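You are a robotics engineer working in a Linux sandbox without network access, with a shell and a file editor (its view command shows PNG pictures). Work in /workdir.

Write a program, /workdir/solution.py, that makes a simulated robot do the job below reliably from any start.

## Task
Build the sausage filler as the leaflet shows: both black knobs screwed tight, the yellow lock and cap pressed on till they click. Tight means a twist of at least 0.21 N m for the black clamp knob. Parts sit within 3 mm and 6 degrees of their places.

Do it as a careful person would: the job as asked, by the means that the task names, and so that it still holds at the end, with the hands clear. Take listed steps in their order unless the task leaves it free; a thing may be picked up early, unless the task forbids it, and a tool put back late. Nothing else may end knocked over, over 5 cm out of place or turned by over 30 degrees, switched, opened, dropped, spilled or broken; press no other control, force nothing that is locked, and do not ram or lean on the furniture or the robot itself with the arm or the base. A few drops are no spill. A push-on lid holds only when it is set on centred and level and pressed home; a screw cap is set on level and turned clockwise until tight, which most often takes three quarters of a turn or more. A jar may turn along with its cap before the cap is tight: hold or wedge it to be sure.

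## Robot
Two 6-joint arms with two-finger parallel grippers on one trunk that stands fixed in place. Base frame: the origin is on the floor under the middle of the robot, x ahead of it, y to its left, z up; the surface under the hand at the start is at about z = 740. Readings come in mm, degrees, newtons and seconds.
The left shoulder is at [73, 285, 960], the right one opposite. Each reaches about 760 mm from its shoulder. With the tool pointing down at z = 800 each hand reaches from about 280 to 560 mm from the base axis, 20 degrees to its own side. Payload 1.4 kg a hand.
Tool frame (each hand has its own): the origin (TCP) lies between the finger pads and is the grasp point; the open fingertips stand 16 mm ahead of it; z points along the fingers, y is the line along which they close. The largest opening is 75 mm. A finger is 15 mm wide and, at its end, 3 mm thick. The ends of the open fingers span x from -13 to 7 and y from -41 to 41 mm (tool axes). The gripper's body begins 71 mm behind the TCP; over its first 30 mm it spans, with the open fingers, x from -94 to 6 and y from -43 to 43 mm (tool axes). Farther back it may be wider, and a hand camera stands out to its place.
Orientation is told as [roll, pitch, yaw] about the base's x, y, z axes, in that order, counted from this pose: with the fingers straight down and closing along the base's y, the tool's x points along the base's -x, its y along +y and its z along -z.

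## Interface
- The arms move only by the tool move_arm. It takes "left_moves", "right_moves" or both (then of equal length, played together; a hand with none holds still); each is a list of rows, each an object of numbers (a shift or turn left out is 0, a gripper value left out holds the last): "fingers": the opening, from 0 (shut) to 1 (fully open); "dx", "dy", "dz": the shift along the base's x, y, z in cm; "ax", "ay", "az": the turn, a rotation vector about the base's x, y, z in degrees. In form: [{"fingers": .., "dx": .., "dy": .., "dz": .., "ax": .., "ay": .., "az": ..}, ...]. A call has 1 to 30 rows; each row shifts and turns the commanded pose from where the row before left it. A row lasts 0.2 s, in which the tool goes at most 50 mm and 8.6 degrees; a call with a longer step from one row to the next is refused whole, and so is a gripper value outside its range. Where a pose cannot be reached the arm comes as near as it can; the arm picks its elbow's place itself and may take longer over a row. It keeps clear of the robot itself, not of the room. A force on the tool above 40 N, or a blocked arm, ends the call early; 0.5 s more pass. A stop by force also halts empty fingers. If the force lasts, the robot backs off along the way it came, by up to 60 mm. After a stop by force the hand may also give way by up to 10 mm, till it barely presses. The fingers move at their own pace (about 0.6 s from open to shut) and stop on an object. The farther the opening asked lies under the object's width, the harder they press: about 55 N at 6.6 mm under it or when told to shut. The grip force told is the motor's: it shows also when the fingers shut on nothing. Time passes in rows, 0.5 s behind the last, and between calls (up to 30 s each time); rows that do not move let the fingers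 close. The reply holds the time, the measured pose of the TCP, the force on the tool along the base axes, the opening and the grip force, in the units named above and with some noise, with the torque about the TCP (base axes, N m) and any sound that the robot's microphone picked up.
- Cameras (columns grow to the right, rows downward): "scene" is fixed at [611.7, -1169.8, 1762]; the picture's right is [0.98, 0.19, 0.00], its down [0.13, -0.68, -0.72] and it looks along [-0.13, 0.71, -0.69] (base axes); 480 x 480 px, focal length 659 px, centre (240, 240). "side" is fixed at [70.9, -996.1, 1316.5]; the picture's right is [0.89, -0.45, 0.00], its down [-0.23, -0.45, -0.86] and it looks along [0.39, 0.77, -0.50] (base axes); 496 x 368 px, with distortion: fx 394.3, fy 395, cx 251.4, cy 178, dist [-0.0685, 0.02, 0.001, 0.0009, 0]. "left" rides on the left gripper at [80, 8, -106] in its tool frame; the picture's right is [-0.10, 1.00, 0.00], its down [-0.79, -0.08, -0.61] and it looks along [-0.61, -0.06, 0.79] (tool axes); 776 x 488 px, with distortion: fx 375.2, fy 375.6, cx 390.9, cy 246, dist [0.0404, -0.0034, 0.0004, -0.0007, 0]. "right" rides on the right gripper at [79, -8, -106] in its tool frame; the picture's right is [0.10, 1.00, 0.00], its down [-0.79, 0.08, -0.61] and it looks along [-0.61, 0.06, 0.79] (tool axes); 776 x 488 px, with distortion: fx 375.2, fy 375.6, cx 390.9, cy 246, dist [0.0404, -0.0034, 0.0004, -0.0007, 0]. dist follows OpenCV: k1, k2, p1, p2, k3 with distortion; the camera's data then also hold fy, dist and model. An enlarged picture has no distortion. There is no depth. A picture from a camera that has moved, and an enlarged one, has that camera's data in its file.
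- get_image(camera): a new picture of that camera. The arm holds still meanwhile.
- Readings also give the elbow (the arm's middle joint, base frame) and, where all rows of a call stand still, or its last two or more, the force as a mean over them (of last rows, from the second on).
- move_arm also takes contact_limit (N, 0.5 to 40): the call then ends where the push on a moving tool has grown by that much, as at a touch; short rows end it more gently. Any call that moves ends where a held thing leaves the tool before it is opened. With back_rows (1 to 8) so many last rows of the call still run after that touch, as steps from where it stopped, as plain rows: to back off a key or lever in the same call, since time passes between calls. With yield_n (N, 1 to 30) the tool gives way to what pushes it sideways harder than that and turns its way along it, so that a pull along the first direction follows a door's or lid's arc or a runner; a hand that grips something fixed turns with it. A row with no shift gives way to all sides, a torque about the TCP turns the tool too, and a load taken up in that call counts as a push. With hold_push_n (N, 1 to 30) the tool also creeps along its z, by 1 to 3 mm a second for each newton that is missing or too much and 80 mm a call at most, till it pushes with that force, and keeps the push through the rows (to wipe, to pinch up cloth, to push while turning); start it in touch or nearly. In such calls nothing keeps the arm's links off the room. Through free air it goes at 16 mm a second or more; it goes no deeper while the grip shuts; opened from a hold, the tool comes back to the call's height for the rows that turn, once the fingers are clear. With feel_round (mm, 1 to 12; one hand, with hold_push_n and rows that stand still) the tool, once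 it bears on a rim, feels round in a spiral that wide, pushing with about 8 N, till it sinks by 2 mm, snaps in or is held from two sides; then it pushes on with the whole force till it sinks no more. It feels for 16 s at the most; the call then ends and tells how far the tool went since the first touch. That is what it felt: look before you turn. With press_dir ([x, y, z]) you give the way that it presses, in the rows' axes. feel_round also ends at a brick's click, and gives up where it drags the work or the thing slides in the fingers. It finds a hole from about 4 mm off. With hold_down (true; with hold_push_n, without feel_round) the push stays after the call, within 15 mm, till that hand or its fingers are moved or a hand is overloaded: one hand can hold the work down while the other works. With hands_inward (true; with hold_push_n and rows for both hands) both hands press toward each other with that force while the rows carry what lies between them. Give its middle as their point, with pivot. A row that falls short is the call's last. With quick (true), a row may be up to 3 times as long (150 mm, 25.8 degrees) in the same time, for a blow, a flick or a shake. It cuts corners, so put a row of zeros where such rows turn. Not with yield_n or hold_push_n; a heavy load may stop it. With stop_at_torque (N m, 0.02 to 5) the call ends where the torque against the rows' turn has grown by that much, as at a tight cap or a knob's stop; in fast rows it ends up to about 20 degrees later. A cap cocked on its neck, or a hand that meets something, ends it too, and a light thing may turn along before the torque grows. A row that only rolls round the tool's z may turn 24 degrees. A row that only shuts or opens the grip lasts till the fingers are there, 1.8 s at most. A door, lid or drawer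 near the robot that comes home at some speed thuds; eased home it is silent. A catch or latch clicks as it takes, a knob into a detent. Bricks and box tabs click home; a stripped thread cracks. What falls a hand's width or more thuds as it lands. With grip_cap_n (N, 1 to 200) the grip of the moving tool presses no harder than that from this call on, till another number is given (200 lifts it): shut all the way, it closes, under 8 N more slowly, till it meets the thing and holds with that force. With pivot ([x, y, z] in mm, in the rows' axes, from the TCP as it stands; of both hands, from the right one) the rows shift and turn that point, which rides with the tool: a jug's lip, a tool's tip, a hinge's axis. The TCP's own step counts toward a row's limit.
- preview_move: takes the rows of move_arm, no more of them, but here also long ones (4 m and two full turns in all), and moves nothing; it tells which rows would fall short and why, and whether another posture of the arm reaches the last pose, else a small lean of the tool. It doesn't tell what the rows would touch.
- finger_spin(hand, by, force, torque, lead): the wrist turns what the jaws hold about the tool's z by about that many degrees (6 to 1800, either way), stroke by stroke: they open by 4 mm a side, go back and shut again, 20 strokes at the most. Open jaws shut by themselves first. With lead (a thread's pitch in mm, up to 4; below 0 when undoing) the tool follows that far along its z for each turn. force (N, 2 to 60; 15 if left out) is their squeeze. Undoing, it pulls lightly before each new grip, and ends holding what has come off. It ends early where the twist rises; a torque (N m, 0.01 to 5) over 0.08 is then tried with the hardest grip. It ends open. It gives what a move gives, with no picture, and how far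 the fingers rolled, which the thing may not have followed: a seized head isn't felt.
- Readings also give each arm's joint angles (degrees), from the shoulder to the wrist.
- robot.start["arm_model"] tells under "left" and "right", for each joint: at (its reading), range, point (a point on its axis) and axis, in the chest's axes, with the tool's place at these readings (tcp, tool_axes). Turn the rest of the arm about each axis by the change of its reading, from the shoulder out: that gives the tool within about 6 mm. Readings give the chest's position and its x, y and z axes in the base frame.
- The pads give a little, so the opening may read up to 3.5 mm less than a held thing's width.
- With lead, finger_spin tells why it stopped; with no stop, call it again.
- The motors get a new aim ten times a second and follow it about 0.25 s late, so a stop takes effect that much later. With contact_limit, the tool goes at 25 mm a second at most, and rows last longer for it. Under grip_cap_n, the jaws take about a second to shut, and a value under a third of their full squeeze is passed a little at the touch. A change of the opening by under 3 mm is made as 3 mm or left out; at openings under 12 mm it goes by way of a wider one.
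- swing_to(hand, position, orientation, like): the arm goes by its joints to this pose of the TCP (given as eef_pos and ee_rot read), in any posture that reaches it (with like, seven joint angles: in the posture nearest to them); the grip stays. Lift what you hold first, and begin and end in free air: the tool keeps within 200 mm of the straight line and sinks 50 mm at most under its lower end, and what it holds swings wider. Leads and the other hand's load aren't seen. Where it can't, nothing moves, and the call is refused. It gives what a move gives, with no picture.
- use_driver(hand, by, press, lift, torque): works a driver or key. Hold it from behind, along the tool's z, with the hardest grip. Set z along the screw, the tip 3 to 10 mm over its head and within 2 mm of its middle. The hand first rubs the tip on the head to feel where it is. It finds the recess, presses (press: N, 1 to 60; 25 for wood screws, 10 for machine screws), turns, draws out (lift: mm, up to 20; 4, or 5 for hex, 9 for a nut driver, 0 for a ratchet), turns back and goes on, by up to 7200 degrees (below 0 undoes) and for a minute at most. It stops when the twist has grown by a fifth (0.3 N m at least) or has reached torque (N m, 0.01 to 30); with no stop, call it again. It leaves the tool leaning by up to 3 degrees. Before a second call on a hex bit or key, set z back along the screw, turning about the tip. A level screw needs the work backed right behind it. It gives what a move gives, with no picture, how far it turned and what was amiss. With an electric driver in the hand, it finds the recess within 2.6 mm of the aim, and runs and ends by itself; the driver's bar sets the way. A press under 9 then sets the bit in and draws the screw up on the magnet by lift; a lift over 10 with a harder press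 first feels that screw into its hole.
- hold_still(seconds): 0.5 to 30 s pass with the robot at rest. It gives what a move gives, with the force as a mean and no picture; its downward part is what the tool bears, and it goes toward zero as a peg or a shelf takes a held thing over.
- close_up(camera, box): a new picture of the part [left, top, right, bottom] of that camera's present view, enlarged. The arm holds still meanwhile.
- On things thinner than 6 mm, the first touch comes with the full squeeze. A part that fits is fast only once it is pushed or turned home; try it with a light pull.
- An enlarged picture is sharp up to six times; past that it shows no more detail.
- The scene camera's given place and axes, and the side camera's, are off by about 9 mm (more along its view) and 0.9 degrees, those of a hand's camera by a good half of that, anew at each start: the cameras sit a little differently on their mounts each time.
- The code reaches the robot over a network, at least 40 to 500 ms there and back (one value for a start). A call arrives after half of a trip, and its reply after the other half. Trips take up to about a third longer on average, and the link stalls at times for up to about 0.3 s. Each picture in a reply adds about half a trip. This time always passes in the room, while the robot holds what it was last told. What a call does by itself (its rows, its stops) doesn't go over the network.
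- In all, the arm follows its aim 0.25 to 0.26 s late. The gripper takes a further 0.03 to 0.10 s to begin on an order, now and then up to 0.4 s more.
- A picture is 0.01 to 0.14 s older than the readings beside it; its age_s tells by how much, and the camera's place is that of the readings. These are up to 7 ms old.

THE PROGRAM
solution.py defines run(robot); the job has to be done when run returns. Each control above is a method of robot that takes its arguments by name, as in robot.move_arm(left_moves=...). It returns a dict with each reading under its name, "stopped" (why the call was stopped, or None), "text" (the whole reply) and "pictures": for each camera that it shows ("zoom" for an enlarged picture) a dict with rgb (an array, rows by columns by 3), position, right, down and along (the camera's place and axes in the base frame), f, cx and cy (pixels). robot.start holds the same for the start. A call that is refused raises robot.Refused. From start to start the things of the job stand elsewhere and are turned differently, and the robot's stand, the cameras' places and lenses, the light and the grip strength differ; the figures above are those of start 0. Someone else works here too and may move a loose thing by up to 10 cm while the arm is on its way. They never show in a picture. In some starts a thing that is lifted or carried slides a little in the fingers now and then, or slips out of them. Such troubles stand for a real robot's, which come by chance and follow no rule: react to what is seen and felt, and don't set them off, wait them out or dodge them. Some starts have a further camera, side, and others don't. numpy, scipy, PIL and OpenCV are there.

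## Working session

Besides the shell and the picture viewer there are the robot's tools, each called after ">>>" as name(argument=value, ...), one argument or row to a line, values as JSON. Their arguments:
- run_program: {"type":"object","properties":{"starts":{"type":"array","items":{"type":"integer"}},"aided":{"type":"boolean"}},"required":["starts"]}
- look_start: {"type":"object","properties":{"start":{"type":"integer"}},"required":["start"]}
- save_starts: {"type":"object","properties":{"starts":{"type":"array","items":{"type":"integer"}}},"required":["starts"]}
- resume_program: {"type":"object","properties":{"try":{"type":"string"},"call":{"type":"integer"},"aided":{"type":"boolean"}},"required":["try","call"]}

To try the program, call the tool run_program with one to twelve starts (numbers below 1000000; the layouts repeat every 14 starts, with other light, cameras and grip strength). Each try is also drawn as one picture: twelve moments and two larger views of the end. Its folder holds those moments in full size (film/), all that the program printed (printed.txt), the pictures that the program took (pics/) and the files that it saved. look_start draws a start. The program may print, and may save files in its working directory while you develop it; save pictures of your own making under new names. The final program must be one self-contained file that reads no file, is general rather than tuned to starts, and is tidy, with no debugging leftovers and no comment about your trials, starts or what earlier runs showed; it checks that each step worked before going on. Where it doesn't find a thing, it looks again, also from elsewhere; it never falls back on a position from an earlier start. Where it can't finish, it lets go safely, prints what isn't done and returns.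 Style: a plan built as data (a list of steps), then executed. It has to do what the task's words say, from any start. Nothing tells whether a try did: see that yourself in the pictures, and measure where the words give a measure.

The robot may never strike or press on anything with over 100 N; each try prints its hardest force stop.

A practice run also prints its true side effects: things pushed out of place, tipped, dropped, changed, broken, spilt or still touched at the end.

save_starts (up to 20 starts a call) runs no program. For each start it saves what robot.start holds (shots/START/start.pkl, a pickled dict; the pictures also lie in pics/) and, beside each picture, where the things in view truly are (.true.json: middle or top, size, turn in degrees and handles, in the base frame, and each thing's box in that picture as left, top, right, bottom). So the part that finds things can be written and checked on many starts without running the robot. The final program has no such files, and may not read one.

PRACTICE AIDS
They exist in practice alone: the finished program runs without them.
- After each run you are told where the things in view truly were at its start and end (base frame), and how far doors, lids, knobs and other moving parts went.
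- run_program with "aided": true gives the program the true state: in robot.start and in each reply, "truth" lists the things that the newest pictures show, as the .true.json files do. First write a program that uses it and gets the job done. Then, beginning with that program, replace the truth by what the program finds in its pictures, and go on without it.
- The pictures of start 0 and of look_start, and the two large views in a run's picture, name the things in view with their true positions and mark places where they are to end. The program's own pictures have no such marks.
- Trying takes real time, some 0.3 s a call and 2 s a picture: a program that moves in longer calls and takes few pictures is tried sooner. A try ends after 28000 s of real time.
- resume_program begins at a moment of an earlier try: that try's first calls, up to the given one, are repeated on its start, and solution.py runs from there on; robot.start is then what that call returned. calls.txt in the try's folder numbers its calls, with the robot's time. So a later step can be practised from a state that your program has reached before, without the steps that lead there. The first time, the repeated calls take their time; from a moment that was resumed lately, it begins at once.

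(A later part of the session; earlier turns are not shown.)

```bash
cd /workdir; cat src/k_scene.py src/n_plan.py
```

```text
# ---------------------------------------------------------------- what stands where

CELL, CORNER, CELLS = 4.0, np.array([100.0, -800.0]), (225, 400)
GROUND = np.dstack([*np.meshgrid(*(low + CELL * np.arange(n) for low, n in zip(CORNER, CELLS))),
                    np.full(CELLS[::-1], TABLE)])


def on_map(image, points):
    cells = np.rint((np.asarray(points)[..., :2] - CORNER) / CELL).astype(int).clip(0, np.subtract(CELLS, 1))
    return image[cells[..., 1], cells[..., 0]]


def morph(mask, operation, size):
    disc = cv2.getStructuringElement(cv2.MORPH_ELLIPSE, (size, size))
    return cv2.morphologyEx(mask.astype(np.uint8), operation, disc) > 0


def floor_maps(shots):
    """For each cell of the table: how far the pictures agree that it is bare, and that it bears wood."""
    bare, wood, seen = np.zeros((3, *CELLS[::-1]))
    for shot in shots:
        view = view_of(shot)
        edges = cv2.morphologyEx(cv2.GaussianBlur(view.tone[..., 1], (0, 0), 1), cv2.MORPH_GRADIENT, np.ones((3, 3)))
        plain = morph(hue_mask(view, "grey") & (edges < 0.065), cv2.MORPH_OPEN, 7)
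        weight = (view.project(GROUND)[1] > 50) * (300 / np.linalg.norm(GROUND - view.eye, axis=2)) ** 3
        for total, mask, level in ((bare, plain, 0), (wood, hue_mask(view, "wood"), 7), (seen, view.clear, 0)):
            total += weight * from_above(view, mask.astype(np.float32), TABLE + level, CORNER, CELLS, CELL)
    return bare / (seen + 1e-3), wood / (seen + 1e-3)


def table_top(bare):
    """The cells of the table: the hull of the largest bare patch, no wider than at its front, where no wall joins it."""
    patches = cv2.findContours(morph(bare > 0.6, cv2.MORPH_OPEN, 7).astype(np.uint8), cv2.RETR_EXTERNAL,
                               cv2.CHAIN_APPROX_NONE)[0]
    outline = max(patches, key=cv2.contourArea)[:, 0]
    front = outline[outline[:, 0] < outline[:, 0].min() + 160 / CELL, 1]
    outline[:, 1] = outline[:, 1].clip(front.min(), front.max())
    return cv2.fillConvexPoly(np.zeros(bare.shape, np.uint8), cv2.convexHull(outline), 1) > 0


def find_leaflet(bare):
    """The leaflet: a straight foot with bare table before it and print behind it."""
    dark, reach, best = (1 - bare).astype(np.float32), 64, (-1, None)
    offsets = np.dstack(np.meshgrid(*[CELL * np.arange(-reach, reach + 1)] * 2))
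    for yaw in range(-70, 71, 2):
        depth, along = np.moveaxis(offsets @ turn("z", yaw)[:2, :2], 2, 0)
        strips = [((depth > low) & (depth < high) & (np.abs(along) < 210)).astype(np.float32)
                  for low, high in ((-24, -10), (-4, 4), (10, 110))]
        before, foot, behind = (cv2.filter2D(dark, -1, strip / strip.sum()) for strip in strips)
        score = (foot - before) * np.minimum(np.minimum(behind, 0.9 - behind), 0.3)
        row, column = np.unravel_index(score.argmax(), score.shape)
        if score[row, column] > best[0]:
            best = (score[row, column], shift(*GROUND[row, column]) @ turn("z", yaw))
    return Body(LEAFLET, best[1])


class Part(Body):
    """A part of the filler. Once built in, it has a place on the base and a seat, where it was seen to sit."""

    def __init__(self, kind, at):
        super().__init__(kind.shape, at)
        self.kind, self.stance, self.place, self.seat = kind, at, None, None

    @property
    def toppled(self):
        return self.kind in (PISTON, BARREL) and lean(self.at) > 45

    def lay(self, at):
        """Puts the part there and turns it that way, but as high and as upright as its stance has it."""
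        spin = (at @ inverse(self.stance))[:2, :2]
        self.at = turn("z", bearing((spin[0, 0] + spin[1, 1], spin[1, 0] - spin[0, 1]))) @ self.stance
        self.at[:2, 3] = at[:2, 3]


def judge(view, mask, kind, at, others, play=5.0):
    """Fits a lying part to a view. Gives the edges' support, the share of the part in view, and the pose."""
    body = Body(kind.shape, at, (play, play, 0.7, 1, 1, 6))
    skin = carry(at, kind.shape.skin[:150])
    share = view.sees(skin, others).mean()
    if share < 0.4:
        return 0.0, 0.0, at
    support = fit([view], [body], others, (play, 2.5, 1.2))[0][0]
    skin = carry(body.at @ inverse(at), skin)
    pixels = view.project(skin[view.sees(skin, (body, *others))])[0].astype(int)
    hue = mask[pixels[:, 1], pixels[:, 0]].mean() if len(pixels) else 0.0
    return support * min(hue / 0.55, 1), share, body.at


def spot_parts(view, mask, kind, stances, spot, reach, others, least=0.2):
    """The poses round a spot at which one view may show such a part, with their support."""
    found, tried = [], []
    step = float(np.clip(kind.shape.reach / 12, 1.5, 3))
    for score, at in scan(view, kind.shape, mask.astype(np.uint8), stances, spot, reach, step)[:40]:
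        if len(tried) < 3 and score > least and all(norm(between(at, old) * (1, 1, 1, .3, .3, .3)) > 12 for old in tried):
            tried.append(at)
            least = max(least, 0.7 * score)
            support, _, at = judge(view, mask, kind, at, others)
            found.append((support, at))
    return [item for item in found if item[0] > 0.45]


def on_table(kind):
    return shift(z=TABLE) @ kind.yaws @ kind.lying


def on_rest(kind):
    return shift(z=kind.perch) @ on_table(kind)


def on_side(kind):
    at = (PISTON_FALLEN if kind is PISTON else BARREL_FALLEN) @ shift(*-kind.centre)
    return shift(z=TABLE - carry(at, kind.shape.skin)[:, 2].min()) @ spins(90) @ at


# Which kinds are sought in which stances, and in how many pictures: at first, and when a part may have fallen.
FIRST_SEARCHES = ((KINDS[:-2], on_rest, 2), (KINDS[-2:], on_rest, 2), (KINDS, on_rest, 8))
LATER_SEARCHES = (*FIRST_SEARCHES[:2], (KINDS, on_table, 8), ((PISTON, BARREL), on_side, 4))


def find_parts(shots, stances, marks, others, depth):
    """Looks for the kinds of parts, in their stances, in the best few pictures of each marked patch of the table.

    Gives parts, each with how well all pictures bear it out.
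    """
    spots, counts = np.unique(np.round(GROUND[marks][:, :2] / 100) * 100, axis=0, return_counts=True)
    spots, sights, guesses = spots[counts > 5], [], []
    if not len(spots) or not stances:
        return []
    corners = np.array([around((*spot, TABLE + 20), np.array([50, 50, 20])) for spot in spots])
    for shot in shots:
        view = view_of(shot)
        seen = view.sees(corners.reshape(-1, 3), others).reshape(len(spots), -1).mean(1)
        sights.append(np.sqrt(seen) / np.linalg.norm(corners.mean(1) - view.eye, axis=1))
    for shot, sight in zip(shots, sights):
        view = view_of(shot)
        masks = {hue: hue_mask(view, hue) for hue in {kind.hue for kind in stances}}
        for spot, kind in itertools.product(spots[sight > np.sort(sights, 0)[-depth - 1]], stances):
            found = spot_parts(view, masks[kind.hue], kind, stances[kind], spot, 58, others)
            guesses += [(support, Part(kind, at)) for support, at in found]
    kept = []
    for _, part in sorted(guesses, key=lambda guess: -guess[0]):
        if all(old.kind is not part.kind or norm(old.middle - part.middle) > 6 for old in kept):
            kept.append(part)
    return sorted(zip(merits(shots, kept, others, 0.0), kept), key=lambda item: -item[0])


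def merits(shots, parts, others, trust):
    """How well the pictures bear each part out; one that they hardly show gets the trust."""
    sums = np.tile((0.1 * trust, 0.1), (len(parts), 1))
    for view in map(view_of, shots if parts else ()):
        masks = {hue: hue_mask(view, hue) for hue in {part.kind.hue for part in parts}}
        for total, part in zip(sums, parts):
            support, share, _ = judge(view, masks[part.kind.hue], part.kind, part.at, [b for b in others if b is not part])
            total += share * (300 / norm(part.middle - view.eye)) ** 2 * np.array([support, 1])
    return sums[:, 0] / sums[:, 1]


def footprint(body, margin):
    """The cells of the table that lie under a body or near it."""
    cells = np.rint((body.skin[:, :2] - CORNER) / CELL).astype(np.int32)
    mask = cv2.fillConvexPoly(np.zeros(CELLS[::-1], np.uint8), cv2.convexHull(cells), 1)
    return morph(mask, cv2.MORPH_DILATE, 2 * int(margin / CELL) + 1)


def distance_map(free):
    return cv2.distanceTransform(free.astype(np.uint8), cv2.DIST_L2, 5) * CELL - CELL / 2


class Boards:
    """The low wooden rests, as far as the floor map shows them."""

    def __init__(self, wood):
        self.away = distance_map(~wood)

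    def gaps(self, points):
        return np.maximum(on_map(self.away, points), points[:, 2] - TABLE - 15)


class Scene:
    """Where things stand, as last seen."""

    def __init__(self, base):
        self.base, self.parts = Body(BASE, base), []
        self.leaflet = self.wood = self.boards = self.room = self.planned = None
        self.rests = {}

    @property
    def built(self):
        return [part for part in self.parts if part.seat is not None]

    @property
    def loose(self):
        return [part for part in self.parts if part.seat is None]

    def lying(self, kind):
        return [part for part in self.loose if part.kind is kind]

    def part_on(self, seat):
        return min(self.built, key=lambda part: norm((part.place - seat)[:3, 3]))

    def move_base(self, at):
        self.base.at = at
        for part in self.built:
            part.at = at @ part.seat

    def work(self, *without):
        """The base and what is built on it, as one body that stands level."""
        whole = Group([Body(BASE, np.eye(4)), *(Body(part.shape, part.seat) for part in self.built if part not in without)])
        return Body(whole, shift(*self.base.at[:3, 3]) @ turn("z", bearing(self.base.at[:, 0])), (3, 3, 3, 0.25, 0.25, 0.7))

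    def bodies(self, *without):
        return [body for body in (self.base, self.leaflet, *self.rests.values(), *self.parts) if body not in without]

    def obstacles(self, *without):
        return [body for body in (self.boards, *self.bodies()) if body not in without]

    @property
    def site(self):
        """The base's pose for the work on it."""
        return self.base.at if self.planned is None else self.planned

    def bench(self):
        """The cells of the table that the work on the base needs."""
        return footprint(Body(BASE, self.site), 40) | footprint(Body(NOZZLE.shape, self.site @ NOZZLE_SEAT), 40)

    def lacks(self, kind):
        return kind.count - sum(part.kind is kind for part in self.parts)

    def take_in(self, shots):
        """Finds the loose parts anew in pictures of the whole table and, the first time, what else stands on it."""
        bare, wood = floor_maps(shots)
        top, first = table_top(bare), self.leaflet is None
        self.leaflet = self.leaflet or find_leaflet(bare)
        self.parts = self.built + list(itertools.compress(self.loose, merits(shots, self.loose, self.bodies(), 1.0) > 0.5))
        reach = np.minimum(*(np.linalg.norm(GROUND[..., :2] - SHOULDER[:2] * (1, side), axis=2) for side in (1, -1)))
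        marks = (bare < 0.72) & (reach < 770) & (GROUND[..., 0] > 180) & morph(top, cv2.MORPH_ERODE, 5)
        known = [footprint(body, 8 if body is self.leaflet else 12) for body in (self.leaflet, self.base, *self.loose)]
        marks = morph(marks & ~np.any(known, 0), cv2.MORPH_OPEN, 3)
        for kinds, stances_of, depth in FIRST_SEARCHES if first else LATER_SEARCHES:
            stances = {kind: stances_of(kind) for kind in kinds if self.lacks(kind)}
            for merit, part in find_parts(shots, stances, marks, self.bodies(), depth):
                apart = all(min(old.distance(part.skin).min(), part.distance(old.skin).min()) > -3 for old in self.parts)
                apart &= all(norm(old.middle - part.middle) > 18 for old in self.parts)
                if merit > 0.5 and apart and self.lacks(part.kind):
                    part.stance = stances[part.kind][0]
                    part.lay(part.at)
                    self.parts.append(part)
                    marks &= ~footprint(part, 14)
            marks &= ~morph(wood > 0.3, cv2.MORPH_DILATE, 3)
        if first:
            self.map_out(shots, top, wood > 0.3)
        covered = [footprint(part, 26) for part in self.loose if on_map(self.wood, part.skin).mean() > 0.15]
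        self.boards = Boards(self.wood & ~np.any(covered, 0))

    def map_out(self, shots, top, wood):
        """Notes the rests, and how far each cell of the table is from them, the leaflet and the table's edge."""
        for part in self.parts:
            level = levelled(part.at)
            if part.kind is BRIDGE:
                self.rests[BRIDGE] = Body(BRIDGE_REST, level)
            if part.kind is RING:
                self.rests[RING] = find_seal_board(shots, level, self.bodies())
            if part.kind.hue == "yellow":
                wood &= ~footprint(part, 12)
        fixed = np.any([footprint(body, 0) for body in (self.leaflet, *self.rests.values())], 0)
        wood = morph(morph(wood & ~morph(fixed, cv2.MORPH_DILATE, 9), cv2.MORPH_CLOSE, 5), cv2.MORPH_OPEN, 5)
        self.wood = wood
        self.room = distance_map(top & ~wood & ~fixed & (GROUND[..., 0] > 175))


def find_seal_board(shots, guess, others):
    """The square board under the ring."""
    tries = [Body(SEAL_BOARD, guess @ turn("z", yaw)) for yaw in range(0, 90, 10)]
    merits = np.zeros(len(tries))
    for view in map(view_of, shots):
        if view.sees(tries[0].skin[:100], others).mean() > 0.5 and norm(guess[:3, 3] - view.eye) < 550:
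            for k, board in enumerate(tries):
                support, count = fit([view], [Body(SEAL_BOARD, board.at, (3, 3, 1, 1, 1, 4))], others, (5, 2.5, 1.2))[0]
                merits[k] += support * count
    return tries[int((2 * merits + np.roll(merits, 1) + np.roll(merits, -1)).argmax())]


# ---------------------------------------------------------------- the plan

@dataclass(eq=False)
class Step:
    """A step of the leaflet: a part and its seat on the base.

    Heights over the seat: where the part has to find its way into an opening (which a host may have), where it
    stops till it is pressed or screwed home, and how far it drops when the fingers cannot follow it down.
    """
    action: str
    kind: Kind = None
    seat: np.ndarray = None
    entries: tuple = ()
    hosts: tuple = ()
    stop: float = 0.0
    drop: float = 0.0

    def __str__(self):
        return self.action.replace("_", " ") + (f" ({self.kind.name})" if self.kind else "")

    @property
    def release(self):
        return max(self.stop + self.drop, 2.5)


PLAN = [
    Step("survey"),
    Step("place_base"),
    Step("clear_bench"),
    Step("fit_part", NOZZLE, NOZZLE_SEAT, (44,)),
    Step("fit_part", LOCK, LOCK_SEAT, (7,), stop=2.0),
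    Step("press", LOCK, LOCK_SEAT),
    Step("fit_part", RING, shift(z=CUP_FLOOR), (15.5,), drop=15.5),
    Step("fit_part", BARREL, shift(z=CUP_FLOOR + 4), (8,)),
    Step("fit_part", PISTON, shift(z=CUP_FLOOR + 4), (110,), (BARREL,)),
    Step("fit_part", BRIDGE, shift(z=169.2), (69, 43, 34), (PISTON, PISTON)),
    Step("fit_part", WASHER, shift(ROD_X, 0, 179), (24,)),
    Step("fit_part", WASHER, shift(-ROD_X, 0, 179), (24,)),
    Step("fit_part", KNOB, KNOB_SEATS[0], (20,), stop=8.0),
    Step("tighten", KNOB, KNOB_SEATS[0]),
    Step("fit_part", KNOB, KNOB_SEATS[1], (20,), stop=8.0),
    Step("tighten", KNOB, KNOB_SEATS[1]),
    Step("fit_part", WHEEL, shift(z=212), (26, 14), (PISTON, PISTON)),
    Step("fit_part", CAP, CAP_SEAT, (12,), (PISTON,), 3.0),
    Step("press", CAP, CAP_SEAT),
    Step("rest"),
]


def run(robot):
    builder = Builder(robot)
    for k, step in enumerate(PLAN):
        if not builder.do(step):
            builder.give_up()
            print("Not done:", ", ".join(map(str, PLAN[k:])))
            return
    print("The sausage filler is built.")
```

```bash
cd /workdir; cat src/l_planning.py
```

```text
# ---------------------------------------------------------------- keeping clear

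LINK_RADIUS = 44.0
HAND_MARGINS = np.r_[np.tile(np.interp(FINGER_POINTS[:, 2], (-60, -5), (6, 1)), 2), np.full(len(HOUSING_POINTS), 7.0)]
TABLE_MARGINS = np.r_[np.tile(np.interp(FINGER_POINTS[:, 2], (-50, 0), (4, -2.5)), 2), np.zeros(len(HOUSING_POINTS))]


def link_points(arm, joints):
    """Points on the axes of the upper arm, the forearm, the wrist and its motor."""
    places = carry(arm.root, chain(arm.side, joints)[1])
    shares = [np.linspace(0, 1, count + 1)[1:, None] for count in (8, 8, 3, 3)]
    links = [places[..., k:k + 1, :] * (1 - share) + places[..., k + 1:k + 2, :] * share for k, share in enumerate(shares)]
    return np.concatenate(links, -2)[..., 3:, :]


class Limb:
    """An arm and its load, standing still, as a thing to keep clear of."""

    def __init__(self, arm, rise=0.0):
        self.links = link_points(arm, arm.joints) + rise * UP
        bodies = [Body(HOUSING, arm.tool), *arm.hand()[:2], *filter(None, [arm.held])]
        self.bodies = [Body(body.shape, shift(z=rise) @ body.at) for body in bodies]

    def gaps(self, points):
        gaps = np.min([body.gaps(points, 105.0) for body in self.bodies], 0)
        near = ((points > self.links.min(0) - 120) & (points < self.links.max(0) + 120)).all(1)
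        away = np.linalg.norm(points[near, None] - self.links, axis=2).min(1) - LINK_RADIUS
        gaps[near] = np.minimum(gaps[near], away)
        return gaps - 28


def clearance(arm, joints, opening, obstacles, load=None):
    """How much room, beyond the least that it needs, the arm has in each of these postures."""
    joints = np.atleast_2d(joints)
    own = hand_skin(opening) if load is None else np.vstack([hand_skin(opening), load])
    tools, links = arm.tools(joints), link_points(arm, joints)
    points = np.concatenate([own @ tools[:, :3, :3].transpose(0, 2, 1) + tools[:, None, :3, 3], links], 1)
    rest = np.r_[np.zeros(len(own) - len(HAND_MARGINS)), np.full(links.shape[1], LINK_RADIUS + 5)]
    gaps = np.min([thing.gaps(points.reshape(-1, 3)) for thing in (Body(STAND, np.eye(4)), *obstacles)], 0)
    return np.minimum(gaps.reshape(len(joints), -1) - np.r_[HAND_MARGINS, rest],
                      points[..., 2] - TABLE - np.r_[TABLE_MARGINS, rest]).min(1)


def strain(arm, joints):
    """How awkward postures are for fine work; without end where they cannot be taken."""
    room, joints = headroom(joints), np.nan_to_num(joints)
    tools, places = chain(arm.side, joints)
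    radius = np.linalg.norm((tools[..., :3, 3] - arm.shoulder)[..., :2], axis=-1)
    bend = np.maximum(joints[..., 2] - ELBOW_BEND, 1)
    cost = (5 / np.maximum(room, 1) + ((joints[..., 4] - 90) / 45) ** 2 + (joints[..., 5] / 110) ** 2
            + (30 / bend) ** 4 + (radius / 520) ** 4 + (210 / np.maximum(radius, 1)) ** 4)
    clear = STAND.distance(places[..., 2:, :]).min(-1) > LINK_RADIUS + 12
    return np.where((room > 2.5) & (bend > 16) & clear, cost, np.inf)


def straight(start, goal):
    """Poses along the straight line between two."""
    move = between(start, goal)
    count = int(max(norm(move[:3]) / 6, norm(move[3:]) / 3)) + 2
    return np.array([nudged(start, share * move) for share in np.linspace(0, 1, count)])


def route(arm, goal, obstacles, margin=16.0):
    """Postures through which the arm gets to the goal with room to spare; None if there is no way."""
    load = None if arm.held is None else carry(arm.grip, arm.held.shape.skin[:350])
    ends = np.array([arm.joints, goal])
    end_tools, end_room = arm.tools(ends), clearance(arm, ends, arm.opening, obstacles, load)

    def passable(a, b):
        joints = np.linspace(a, b, int(np.abs(b - a).max() / 1.5) + 2)
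        for some in (joints[::6], joints):
            away = np.linalg.norm(arm.tools(some)[:, None, :3, 3] - end_tools[:, :3, 3], axis=2)
            need = np.minimum(margin, (end_room - 3 + 0.1 * away).min(1))
            if (clearance(arm, some, arm.opening, obstacles, load) < need).any():
                return False
        return True

    if passable(*ends):
        return list(ends)
    nodes = [*ends]
    for tool, joints in zip(end_tools, ends):
        for rise, back, tilt in itertools.product((45, 100, 170, 240), (0, 70, 150), (0, 14)):
            own = turn("z", -arm.side * joints[0])[:3, :3]
            nodes.append(arm.solve(nudged(tool, np.r_[own @ (-back, 0, rise), own @ (0, -tilt, 0)])))
        nodes += [arm.solve(nudged(tool, step)) for step in CHANCE.normal((0, 0, 50, 0, 0, 0), (55, 55, 45, 10, 10, 15), (30, 6))]
    for _ in range(40):
        swing = -arm.side * CHANCE.uniform(ends[:, 0].min() - 12, ends[:, 0].max() + 12)
        nodes.append(arm.posture(swing, *CHANCE.uniform((230, 0, 0, 880), (560, 45, 0, 1120))))
        nodes[-1][5] = CHANCE.uniform(*np.sort(ends[:, 5]))
    nodes = np.array(nodes[2:])[np.isfinite(strain(arm, np.array(nodes[2:])))]
    nodes = np.vstack([ends, nodes[clearance(arm, nodes, arm.opening, obstacles, load) > 0.6 * margin]])
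    costs = np.linalg.norm((nodes[:, None] - nodes) * (1, 1, 0.8, 0.7, 0.7, 0.5), axis=2) + 15
    checked = {(0, 1)}
    costs[0, 1] = costs[1, 0] = np.inf
    for _ in range(250):
        before, way = dijkstra(costs, indices=1, return_predecessors=True)[1], [0]
        while before[way[-1]] >= 0:
            way.append(before[way[-1]])
        if len(way) == 1:
            return None
        for a, b in zip(way, way[1:]):
            if (a, b) not in checked and not passable(nodes[a], nodes[b]):
                costs[a, b] = costs[b, a] = np.inf
                break
            checked.add((a, b))
        else:
            return list(nodes[way])
    return None


def framed(cameras, points):
    """The share of the points that a hand's camera, at each of these poses, has in its picture beside the shut fingers."""
    local = (points - cameras[:, None, :3, 3]) @ cameras[:, :3, :3]
    across, down = np.moveaxis(local[..., :2] / np.maximum(local[..., 2:], 1), -1, 0)
    return ((np.abs(across) < 0.95) & (np.abs(down) < 0.58) & (np.abs(across) > 0.8 * down + 0.15)).mean(1)


def watch_posts(watcher, arm, scene, spot, sink):
    """New postures, best first, from which the watcher's camera sees the arm's work at a spot and leaves it room."""
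    choices = vantages(watcher, spot, (190, 560), (0, 65), 12000, ((-0.6, -0.35), (0.6, 0.25)))
    cameras, work = watcher.tools(choices) @ watcher.mount, np.vstack([thing.skin for thing in (scene.base, *scene.built)])
    marks = [work[np.argsort(np.linalg.norm(work - spot, axis=1))[:400:10]]] + ([arm.held.skin[:40]] if arm.held else [])
    rays, own = cameras[:, :3, 3] - spot, unit((arm.tool @ arm.mount)[:2, 3] - spot[:2])
    away, novelty = np.linalg.norm(rays, axis=1), np.linalg.norm((cameras - watcher.tool @ watcher.mount)[:, :3, 3], axis=1)
    costs = (away / 250 + (rays[:, :2] @ own) ** 2 / (rays[:, :2] ** 2).sum(1) + ((rays[:, 2] / away - 0.55) / 0.3) ** 2
             + 0.15 * strain(watcher, choices) + 2 * np.exp(-(novelty / 90) ** 2)
             - 2 * framed(cameras, work[::len(work) // 60]) - 5 * framed(cameras, around(spot, np.array([35, 35, 20]))))
    limbs = [Limb(arm, rise) for rise in (-sink, 0, 30)]
    things = [scene.base, *scene.parts]
    posts = []
    for some in np.array_split(np.argsort(costs), len(costs) // 60 + 1):
        if len(posts) < 25 and len(some):
            for k in some[clearance(watcher, choices[some], 0, [*scene.obstacles(), *limbs]) > 22][:15]:
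                hidden = [np.any([body.hides(spot + rays[k], points) for body in (*limbs[1].bodies, *things)], 0).mean()
                          for points in marks]
                posts.append((costs[k] + 3 * sum(hidden), k))
    return [choices[k] for _, k in sorted(posts)]


# ---------------------------------------------------------------- choosing how to hold a part

HOVER = 40.0


@dataclass
class Move:
    """How a part goes from one place to another: both poses are those on which the grip lies."""
    arm: Arm
    grip: Grip
    shape: Shape
    source: np.ndarray
    goal: np.ndarray
    cost: float


def freed(grip):
    """The fingers' gap that lets go of a part."""
    return min(grip.width + 12, grip.opening, WIDEST)


def hold_costs(arm, holds, poses, rise):
    """The strain of each of the tool's poses on a part for each of the part's poses, there and lifted."""
    tools = poses[None] @ np.array(holds)[:, None]
    return (strain(arm, arm.solve(tools)) + strain(arm, arm.solve(shift(z=rise) @ tools))) / 2


def has_room(arm, tool, opening, rise, obstacles):
    """Whether the hand can come straight down to this pose."""
    joints = arm.solve(np.array([shift(z=z) @ tool for z in spaced(0, rise, 14)]))
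    return all(clearance(arm, some, opening, obstacles).min() > 0 for some in (joints[:1], joints[1:]))


def hemmed_in(tool, opening, obstacles):
    """Whether the hand could not rise from this pose straight up into free air."""
    points = (carry(tool, hand_skin(opening)[::3]) + np.outer(range(60, 241, 30), UP)[:, None]).reshape(-1, 3)
    return min(thing.gaps(points).min() for thing in obstacles) < 8


def can_take(arm, grip, part, source, obstacles):
    """Whether the hand has room to come down on a part and to shut, and the part to turn square in it."""
    tool, others = source @ grip.approach, [thing for thing in obstacles if thing is not part]
    if not has_room(arm, tool, grip.opening, HOVER, [part, *others]) or not has_room(arm, tool, grip.width, 1, others):
        return False
    turned = carry(tool @ inverse(grip.tool), part.shape.skin)
    return grip.skew is None or all(thing.gaps(turned).min() > min(4, thing.gaps(part.skin).min() - 1) for thing in others)


def takers(arms, part, obstacles):
    """The arms and grips that can take a part among the obstacles, easiest first, each with its cost."""
    grips, sources = part.kind.grips, part.at @ part.kind.symmetry
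    options = [(arm, grip, grip.cost + costs) for arm in arms
               for grip, costs in zip(grips, hold_costs(arm, [grip.approach for grip in grips], sources, HOVER))]
    for arm, grip, costs in sorted(options, key=lambda option: option[2].min()):
        for k in np.argsort(costs)[:np.isfinite(costs).sum()]:
            if can_take(arm, grip, part, sources[k], obstacles):
                yield arm, grip, costs[k]
                break


def plan_move(arms, part, goal, rise, obstacles, later, rough=False, effort=400):
    """The easiest way for one arm to take a part among the obstacles and to set it down among the later ones."""
    kind = part.kind
    grips = [grip for grip in kind.grips if rough or not grip.rough]
    sources, goals = part.at @ kind.symmetry, goal @ kind.symmetry
    options = []
    for arm in arms:
        taking = hold_costs(arm, [grip.approach for grip in grips], sources, HOVER)
        setting = 1.5 * hold_costs(arm, [grip.tool for grip in grips], goals, rise)
        options += [(grip.cost + a.min() + b.min(), arm, grip, a, b) for grip, a, b in zip(grips, taking, setting)]
    best, checks = None, itertools.count()

    def easiest(poses, costs, fits):
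        return next(((poses[k], costs[k]) for k in np.argsort(costs)[:np.isfinite(costs).sum()]
                     if next(checks) < effort and fits(poses[k])), (None, np.inf))

    for least, arm, grip, taking, setting in sorted(options, key=lambda option: option[0]):
        if least >= (best.cost if best else np.inf):
            break
        source, first = easiest(sources, taking, lambda at: can_take(arm, grip, part, at, obstacles))
        if source is not None:
            first += 2 * hemmed_in(source @ grip.approach, grip.opening, obstacles)
            target, second = easiest(goals, setting, lambda at: all(
                has_room(arm, at @ grip.tool, gap, height, later) for gap, height in ((freed(grip), rise), (grip.width, 1))))
            if grip.cost + first + second < (best.cost if best else np.inf):
                best = Move(arm, grip, part.shape, source, target, grip.cost + first + second)
    return best


def in_the_way(move, rise, parts):
    """Those of the parts that leave no room for a move, and the cells of the table that it needs."""
    arm, grip, taken = move.arm, move.grip, Body(move.shape, move.source)
    needed = [footprint(Body(shape, tool), 30) for tool in (move.source @ grip.approach, move.goal @ grip.tool)
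              for shape in (HOUSING, BLADE)]
    return [part for part in parts if not can_take(arm, grip, taken, move.source, [part])
            or not has_room(arm, move.goal @ grip.tool, freed(grip), rise, [part])], np.any(needed, 0)


@dataclass
class Stage:
    """The filler as it stands before a step, the pose at which the step's part is let go, and the room over it."""
    filler: list
    seat: np.ndarray
    rise: float


def staged(step, base):
    before = itertools.takewhile(lambda other: other is not step, PLAN)
    built = [Body(other.kind.shape, base @ other.seat) for other in before if other.action == "fit_part"]
    return Stage([Body(BASE, base), *built], base @ shift(z=step.release) @ step.seat, step.entries[0] + 14)


def last_fitting(kind):
    return [step for step in PLAN if step.action == "fit_part" and step.kind is kind][-1]


class Padded:
    """A body with a margin round it."""

    def __init__(self, body, margin):
        self.body, self.margin = body, margin

    def gaps(self, points):
        return self.body.gaps(points) - self.margin


def crowded(arms, scene, parts, base, margin):
    """Those of the parts that no hand could take when their turn comes, with the filler being built there."""
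    fixed, found = scene.obstacles(scene.base, *scene.parts), []
    for part in parts:
        filler = [Padded(body, margin) for body in staged(last_fitting(part.kind), base).filler]
        if not any(takers(arms, part, [*fixed, *filler])) and any(takers(arms, part, fixed)):
            found.append(part)
    return found


def parking_places(scene, part, taken, count=900):
    """Poses at which a part would lie free on the table, outside the cells that are taken; a toppled one may stay so."""
    for body in scene.bodies(part):
        taken = taken | footprint(body, 8 + 0.15 * (body.skin[:, 2].max() - TABLE))
    room = np.minimum(scene.room, distance_map(~taken))
    stances = [part.kind.lying] + [shift(z=-TABLE) @ on_side(part.kind)[0]] * part.toppled
    spots = GROUND[(room > 30) & (GROUND[..., 0] > 240) & (GROUND[..., 0] < 660) & (np.abs(GROUND[..., 1]) < 600)]
    places = [shift(*spot) @ turn("z", CHANCE.uniform(0, 360)) @ stance
              for spot, stance in zip(CHANCE.permutation(spots)[:count], itertools.cycle(stances))]
    places = [(on_map(room, carry(place, part.shape.skin[:200])).min(), place) for place in places]
    return [(25 / free, place) for free, place in places if free > 18]


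def plan_parking(arms, scene, part, taken, obstacles, stage):
    """A way to lay a part on a free spot from where it can be brought to its seat, or at least be taken again."""
    kind, later = part.kind, scene.obstacles(part)
    then = [*scene.obstacles(part, scene.base, *scene.built), *stage.filler]
    holds = {arm: [] for arm in arms}
    for arm, grip, cost in itertools.islice(takers(arms, part, obstacles), 24):
        holds[arm].append((grip.tool, cost))
    fine = [grip for grip in kind.grips if (part.toppled or not grip.rough) and grip.skew is None]
    seating = {arm: np.minimum(hold_costs(arm, [grip.tool for grip in fine], stage.seat @ kind.symmetry, stage.rise).min(1), 20)
               + [grip.cost for grip in fine] for arm in arms}
    choices = []
    for cost, place in parking_places(scene, part, taken)[:250 * any(holds.values())]:
        poses = place @ kind.symmetry[::len(kind.symmetry) // 8 + 1]
        there = min((hold_costs(arm, tools, poses, HOVER).min(1) + costs).min()
                    for arm in arms if holds[arm] for tools, costs in [zip(*holds[arm])])
        if np.isfinite(there):
            onward = min((hold_costs(arm, [grip.tool for grip in fine], poses, HOVER).min(1) + seating[arm]).min() for arm in arms)
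            choices.append((cost + there + onward + norm((place - part.at)[:3, 3]) / 400, Part(kind, place)))
    choices = [parked for cost, parked in sorted(choices, key=lambda choice: choice[0])[:12] if np.isfinite(cost)]
    tests = [lambda parked: plan_move(arms, parked, stage.seat, stage.rise, then, then, effort=120),
             lambda parked: any(takers(arms, parked, then))]
    moves = (test(parked) and plan_move(arms, part, parked.at, HOVER, obstacles, later, True)
             for test in tests for parked in choices)
    return next(filter(None, moves), None)


# ---------------------------------------------------------------- choosing how to press and to turn

def press_poses(top, tilts=(8, 14, 20, 27, 35)):
    """The poses at which the shut fingertips stand on a point."""
    return np.array([pinch(top, heading, tilt, 0.3) for heading in range(0, 360, 10) for tilt in tilts])


def press_costs(arm, tools):
    """The strain of pressing down from these poses; it grows with the load on the soft wrist."""
    joints = arm.solve(tools)
    bend = np.linalg.norm(arm.give(np.nan_to_num(joints), -UP, (0, 0, 16))[..., 3:], axis=-1)
    return strain(arm, joints) + strain(arm, arm.solve(shift(z=15) @ tools)) / 2 + (bend / 0.2) ** 2


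def plan_press(arms, top, obstacles, gap=0):
    """The arm and the tool's pose for pressing down on a point, or on both sides of it."""
    tools = press_poses(top)
    options = [(cost, arm, tool) for arm in arms for cost, tool in zip(press_costs(arm, tools), tools) if np.isfinite(cost)]
    for _, arm, tool in sorted(options, key=lambda option: option[0]):
        if has_room(arm, tool, gap, 15, obstacles):
            return arm, tool
    raise Setback("no hand has the room to press")


def plan_strokes(arms, seat, obstacles):
    """The arm and the tool's poses, 5 degrees apart, for a long and easy clockwise stroke on a knob."""
    options = []
    for arm, grip in itertools.product(arms, [grip for grip in KNOB.grips if not grip.rough]):
        outward = shift(*seat[:3, 3]) @ turn("z", bearing(seat[:3, 3] - arm.shoulder))
        tools = np.array([outward @ turn("z", angle) @ grip.tool for angle in range(100, -101, -5)])
        joints = arm.solve(tools)
        costs = np.where(headroom(joints) > 5, strain(arm, joints), np.inf)
        costs[clearance(arm, np.nan_to_num(joints), grip.opening, obstacles) < 1] = np.inf
        options += [(costs[first:last].max() + grip.cost + 60 / (last - first - 3), arm, tools[first:last])
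                    for first, last in itertools.combinations(range(len(tools) + 1), 2) if last - first > 8]
    cost, arm, tools = min(options, key=lambda option: option[0])
    if np.isinf(cost):
        raise Setback("no hand can turn the knob")
    return arm, tools


# ---------------------------------------------------------------- choosing where the base goes

PLATE = np.vstack([np.c_[spaced(-95, 95, 12), np.full(17, y)] for y in (-70, -5, 60)]
                  + [np.c_[np.full(12, x), spaced(-70, 60, 12)] for x in (-95, 95)])
SWAY = 95.0


def placed(states, points):
    """Points of the base on the table for states (x, y, yaw) of the base."""
    return np.asarray(points, float) @ turns(2, states[..., 2])[..., :2, :2].swapaxes(-1, -2) + states[..., None, :2]


def state_pose(states):
    poses = np.zeros(states.shape[:-1] + (4, 4))
    poses[..., :3, :3], poses[..., :2, 3], poses[..., 2:, 3] = turns(2, states[..., 2]), states[..., :2], (TABLE, 1)
    return poses


def drawn(states, rods, pulls, steps=12):
    """The states that the base passes when one of its rods is drawn straight across the table."""
    passed = []
    for _ in range(steps):
        lever = rods[:, None] * ROD_X * turns(2, states[:, 2])[:, :2, 0]
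        across = lever[:, ::-1] * (-1, 1)
        spin = (across * pulls).sum(1) / steps / (SWAY ** 2 + ROD_X ** 2)
        states = states + np.c_[pulls / steps - spin[:, None] * across, np.degrees(spin)]
        passed.append(states)
    return np.array(passed)


@dataclass
class Need:
    """Ways to do an awkward step: the tool's poses on the base, low and lifted, the fingers' gaps and the costs."""
    tools: np.ndarray
    gaps: np.ndarray
    costs: np.ndarray
    filler: list


def bench_needs():
    needs = []
    for step in PLAN:
        if step.action == "press":
            stage, top = staged(last_fitting(step.kind), np.eye(4)), carry(step.seat, (0, 0, step.kind.shape.high[2] + 2))
            ways = [(tool, 0, 15, 0) for tool in press_poses(top, (14,))]
        elif step.kind in (NOZZLE, LOCK, BRIDGE):
            stage = staged(step, np.eye(4))
            ways = [(stage.seat @ spin @ grip.tool, freed(grip), stage.rise, grip.cost)
                    for grip in step.kind.grips for spin in step.kind.symmetry if not grip.rough and grip.skew is None]
        else:
            continue
        ways = [([tool, shift(z=rise) @ tool], gap, cost) for tool, gap, rise, cost in ways
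                if all((body.distance(carry(tool, hand_skin(gap))) > HAND_MARGINS).all() for body in stage.filler)]
        needs.append(Need(*map(np.array, zip(*ways[::len(ways) // 20 + 1])), stage.filler))
    return needs


def unmet(arms, needs, base, obstacles, margin):
    """How many of the needs find no hand that has room for them with the base at this pose."""
    def met(need):
        things = [*(Padded(thing, margin) for thing in (Body(STAND, np.eye(4)), *obstacles)),
                  *(Body(body.shape, base @ body.at) for body in need.filler)]
        return any(np.isfinite(strain(arm, joints)).all() and clearance(arm, joints, gap, things).min() > 0
                   for arm in arms for joints, gap in zip(arm.solve(base @ need.tools), need.gaps))

    return sum(not met(need) for need in needs)


def bench_costs(arms, needs, states):
    """How awkward the work is with the base in these states."""
    cells, back = np.unique(np.round(states / (8, 8, 4)) * (8, 8, 4), axis=0, return_inverse=True)
    costs = np.full((len(needs), len(cells)), 20.0)
    for arm, (cost, need) in itertools.product(arms, zip(costs, needs)):
        near = np.flatnonzero(np.linalg.norm(cells[:, :2] - arm.shoulder[:2], axis=1) < 540)
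        for some in np.array_split(near, len(near) // 200 + 1):
            joints = arm.solve(state_pose(cells[some])[:, None, None] @ need.tools)
            awkward = strain(arm, joints) + np.maximum(9 - headroom(joints), 0)
            cost[some] = np.minimum(cost[some], (awkward.mean(2) + need.costs).min(1))
    return costs.sum(0)[back.ravel()] + (np.maximum(340 - states[:, 0], 0) / 20) ** 2


def carrying_costs(arms, parts):
    """Gives a function that tells, for a pose of the base, how awkward it is to bring the parts to their seats."""
    grips = {part: [grip for grip in part.kind.grips if not grip.rough] for part in parts}
    taking = {(arm, part): hold_costs(arm, [grip.approach for grip in grips[part]], part.at @ part.kind.symmetry, HOVER).min(1)
              + [grip.cost for grip in grips[part]] for arm in arms for part in parts}

    def cost(part, base):
        stage, holds = staged(last_fitting(part.kind), base), [grip.tool for grip in grips[part]]
        seats = stage.seat @ part.kind.symmetry[::len(part.kind.symmetry) // 12 + 1]
        direct = min((taking[arm, part] + 1.5 * hold_costs(arm, holds, seats, stage.rise).min(1)).min() for arm in arms)
        return min(direct, 7 + part.shape.reach / 8)

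    return lambda base: sum(cost(part, base) for part in parts) / 2


@dataclass
class Draw:
    """One pull on a rod: the poses that the base passes, where it is to end up, and the parts and cells in its way."""
    rod: int
    poses: np.ndarray
    goal: np.ndarray
    in_the_way: list
    swept: np.ndarray


def plan_draws(arms, scene, needs, count=2400):
    """The first pulls of the best ways to draw the base to a better place in one or two pulls, best first."""
    start, fixed = np.r_[scene.base.at[:2, 3], bearing(scene.base.at[:, 0])], scene.obstacles(scene.base, *scene.parts)
    rooms = [scene.room, *(distance_map(~footprint(part, 0)) for part in scene.loose)]
    spare = [min(14, on_map(room, placed(start, PLATE)).min() - 2) for room in rooms]
    stuck = crowded(arms, scene, scene.loose, scene.base.at, 0)
    hard = np.array([True, *(part in stuck for part in scene.loose)])

    carrying = carrying_costs(arms, scene.loose)

    def flaws(base, margin):
        return 20 * (unmet(arms, needs, base, fixed, margin) + len(crowded(arms, scene, stuck, base, margin)))

    def rate(ways):
        states, costs, stages = np.tile(start, (len(ways), 1)), np.zeros(len(ways)), []
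        for rods, pulls in zip(ways[:, :, 0].T, ways[:, :, 1:].swapaxes(0, 1)):
            hitch, length = states[:, :2] + rods[:, None] * ROD_X * turns(2, states[:, 2])[:, :2, 0], np.hypot(*pulls.T)
            radii = np.linalg.norm(np.array([hitch, hitch + pulls]) - [[[arm.shoulder[:2]]] for arm in arms], axis=3)
            fine = (np.abs(radii - 500) < 180).all(1).any(0) & (np.abs(length - 150) < 130) & ((hitch + pulls)[:, 0] > 300)
            costs += np.where(length > 0, np.where(fine, 3 + length / 200, np.inf), 0)
            stages.append(drawn(states, rods, pulls))
            states = stages[-1][-1]
        passed = np.vstack(stages)
        plates = placed(passed[1::2], PLATE)
        touched = np.array([on_map(room, plates).min((0, 2)) < least for room, least in zip(rooms, spare)])
        fine = np.isfinite(costs) & ~touched[hard].any(0)
        costs[fine] += bench_costs(arms, needs, states[fine]) + touched[:, fine].sum(0)
        order = np.flatnonzero(fine)[np.argsort(costs[fine])]
        firsts = np.unique(np.c_[ways[order, 0, 0], np.round(states[order] / (25, 25, 12))], axis=0, return_index=True)[1]
        return order[np.sort(firsts)], costs, passed, touched[1:]

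    ways = np.dstack([CHANCE.choice((-1, 1), (count, 2)), CHANCE.normal((-50, 0), 80, (count, 2, 2))])
    ways[::2, 1, 1:] = 0
    for spread in (30, 15, 8):
        best = ways[rate(ways)[0][:120]]
        ways = np.vstack([best, *(best + CHANCE.normal(0, (0, spread, spread), best.shape) * (best != 0) for _ in range(12))])
    order, costs, passed, touched = rate(ways)
    idle = bench_costs(arms, needs, start[None])[0] + carrying(scene.base.at) + flaws(scene.base.at, 0)
    queue = sorted((costs[k] + carrying(state_pose(passed[-1, k])), False, k) for k in order[:70])
    while queue and queue[0][0] < idle:
        cost, checked, k = heapq.heappop(queue)
        goal = state_pose(passed[-1, k])
        if not checked:
            heapq.heappush(queue, (cost + flaws(goal, 10), True, k))
            continue
        swept = np.zeros(CELLS[::-1], np.uint8)
        for plate in (placed(start, PLATE), *placed(passed[:, k], PLATE)):
            cv2.fillConvexPoly(swept, cv2.convexHull(np.rint((plate - CORNER) / CELL).astype(np.int32)), 1)
        yield Draw(ways[k, 0, 0], state_pose(np.vstack([start, passed[2:12:3, k]])), goal,
                   list(itertools.compress(scene.loose, touched[:, k])), morph(swept, cv2.MORPH_DILATE, 15))


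def plan_hitch(arms, draw, obstacles):
    """The arm and the tool's poses for a draw: before the rod, on it, at the pull's end, and clear again."""
    options = []
    rods = [carry(at, (draw.rod * ROD_X, 0, 0)) for at in draw.poses]
    for arm, skew, tilt, height in itertools.product(arms, range(-60, 61, 15), (56, 64), (85, 100, 115)):
        tools = [hand_at(rod + height * UP, bearing(rod - arm.shoulder) + skew, tilt) @ shift(z=6) for rod in rods]
        away = [shift(*-55 * tool[:2, 2] / norm(tool[:2, 2])) @ tool for tool in (tools[0], tools[-1])]
        tools = np.array([away[0], *tools, away[1]])
        options.append((strain(arm, arm.solve(tools)).mean() + (height - 85) / 40, arm, tools))
    for cost, arm, tools in sorted(options, key=lambda option: option[0]):
        checks = zip(arm.solve(tools), [draw.poses[0], *draw.poses, draw.poses[-1]])
        if np.isfinite(cost) and all(clearance(arm, joints, 30, [*obstacles, Body(BASE, at)])[0] > 0 for joints, at in checks):
            return arm, tools
    return None
```

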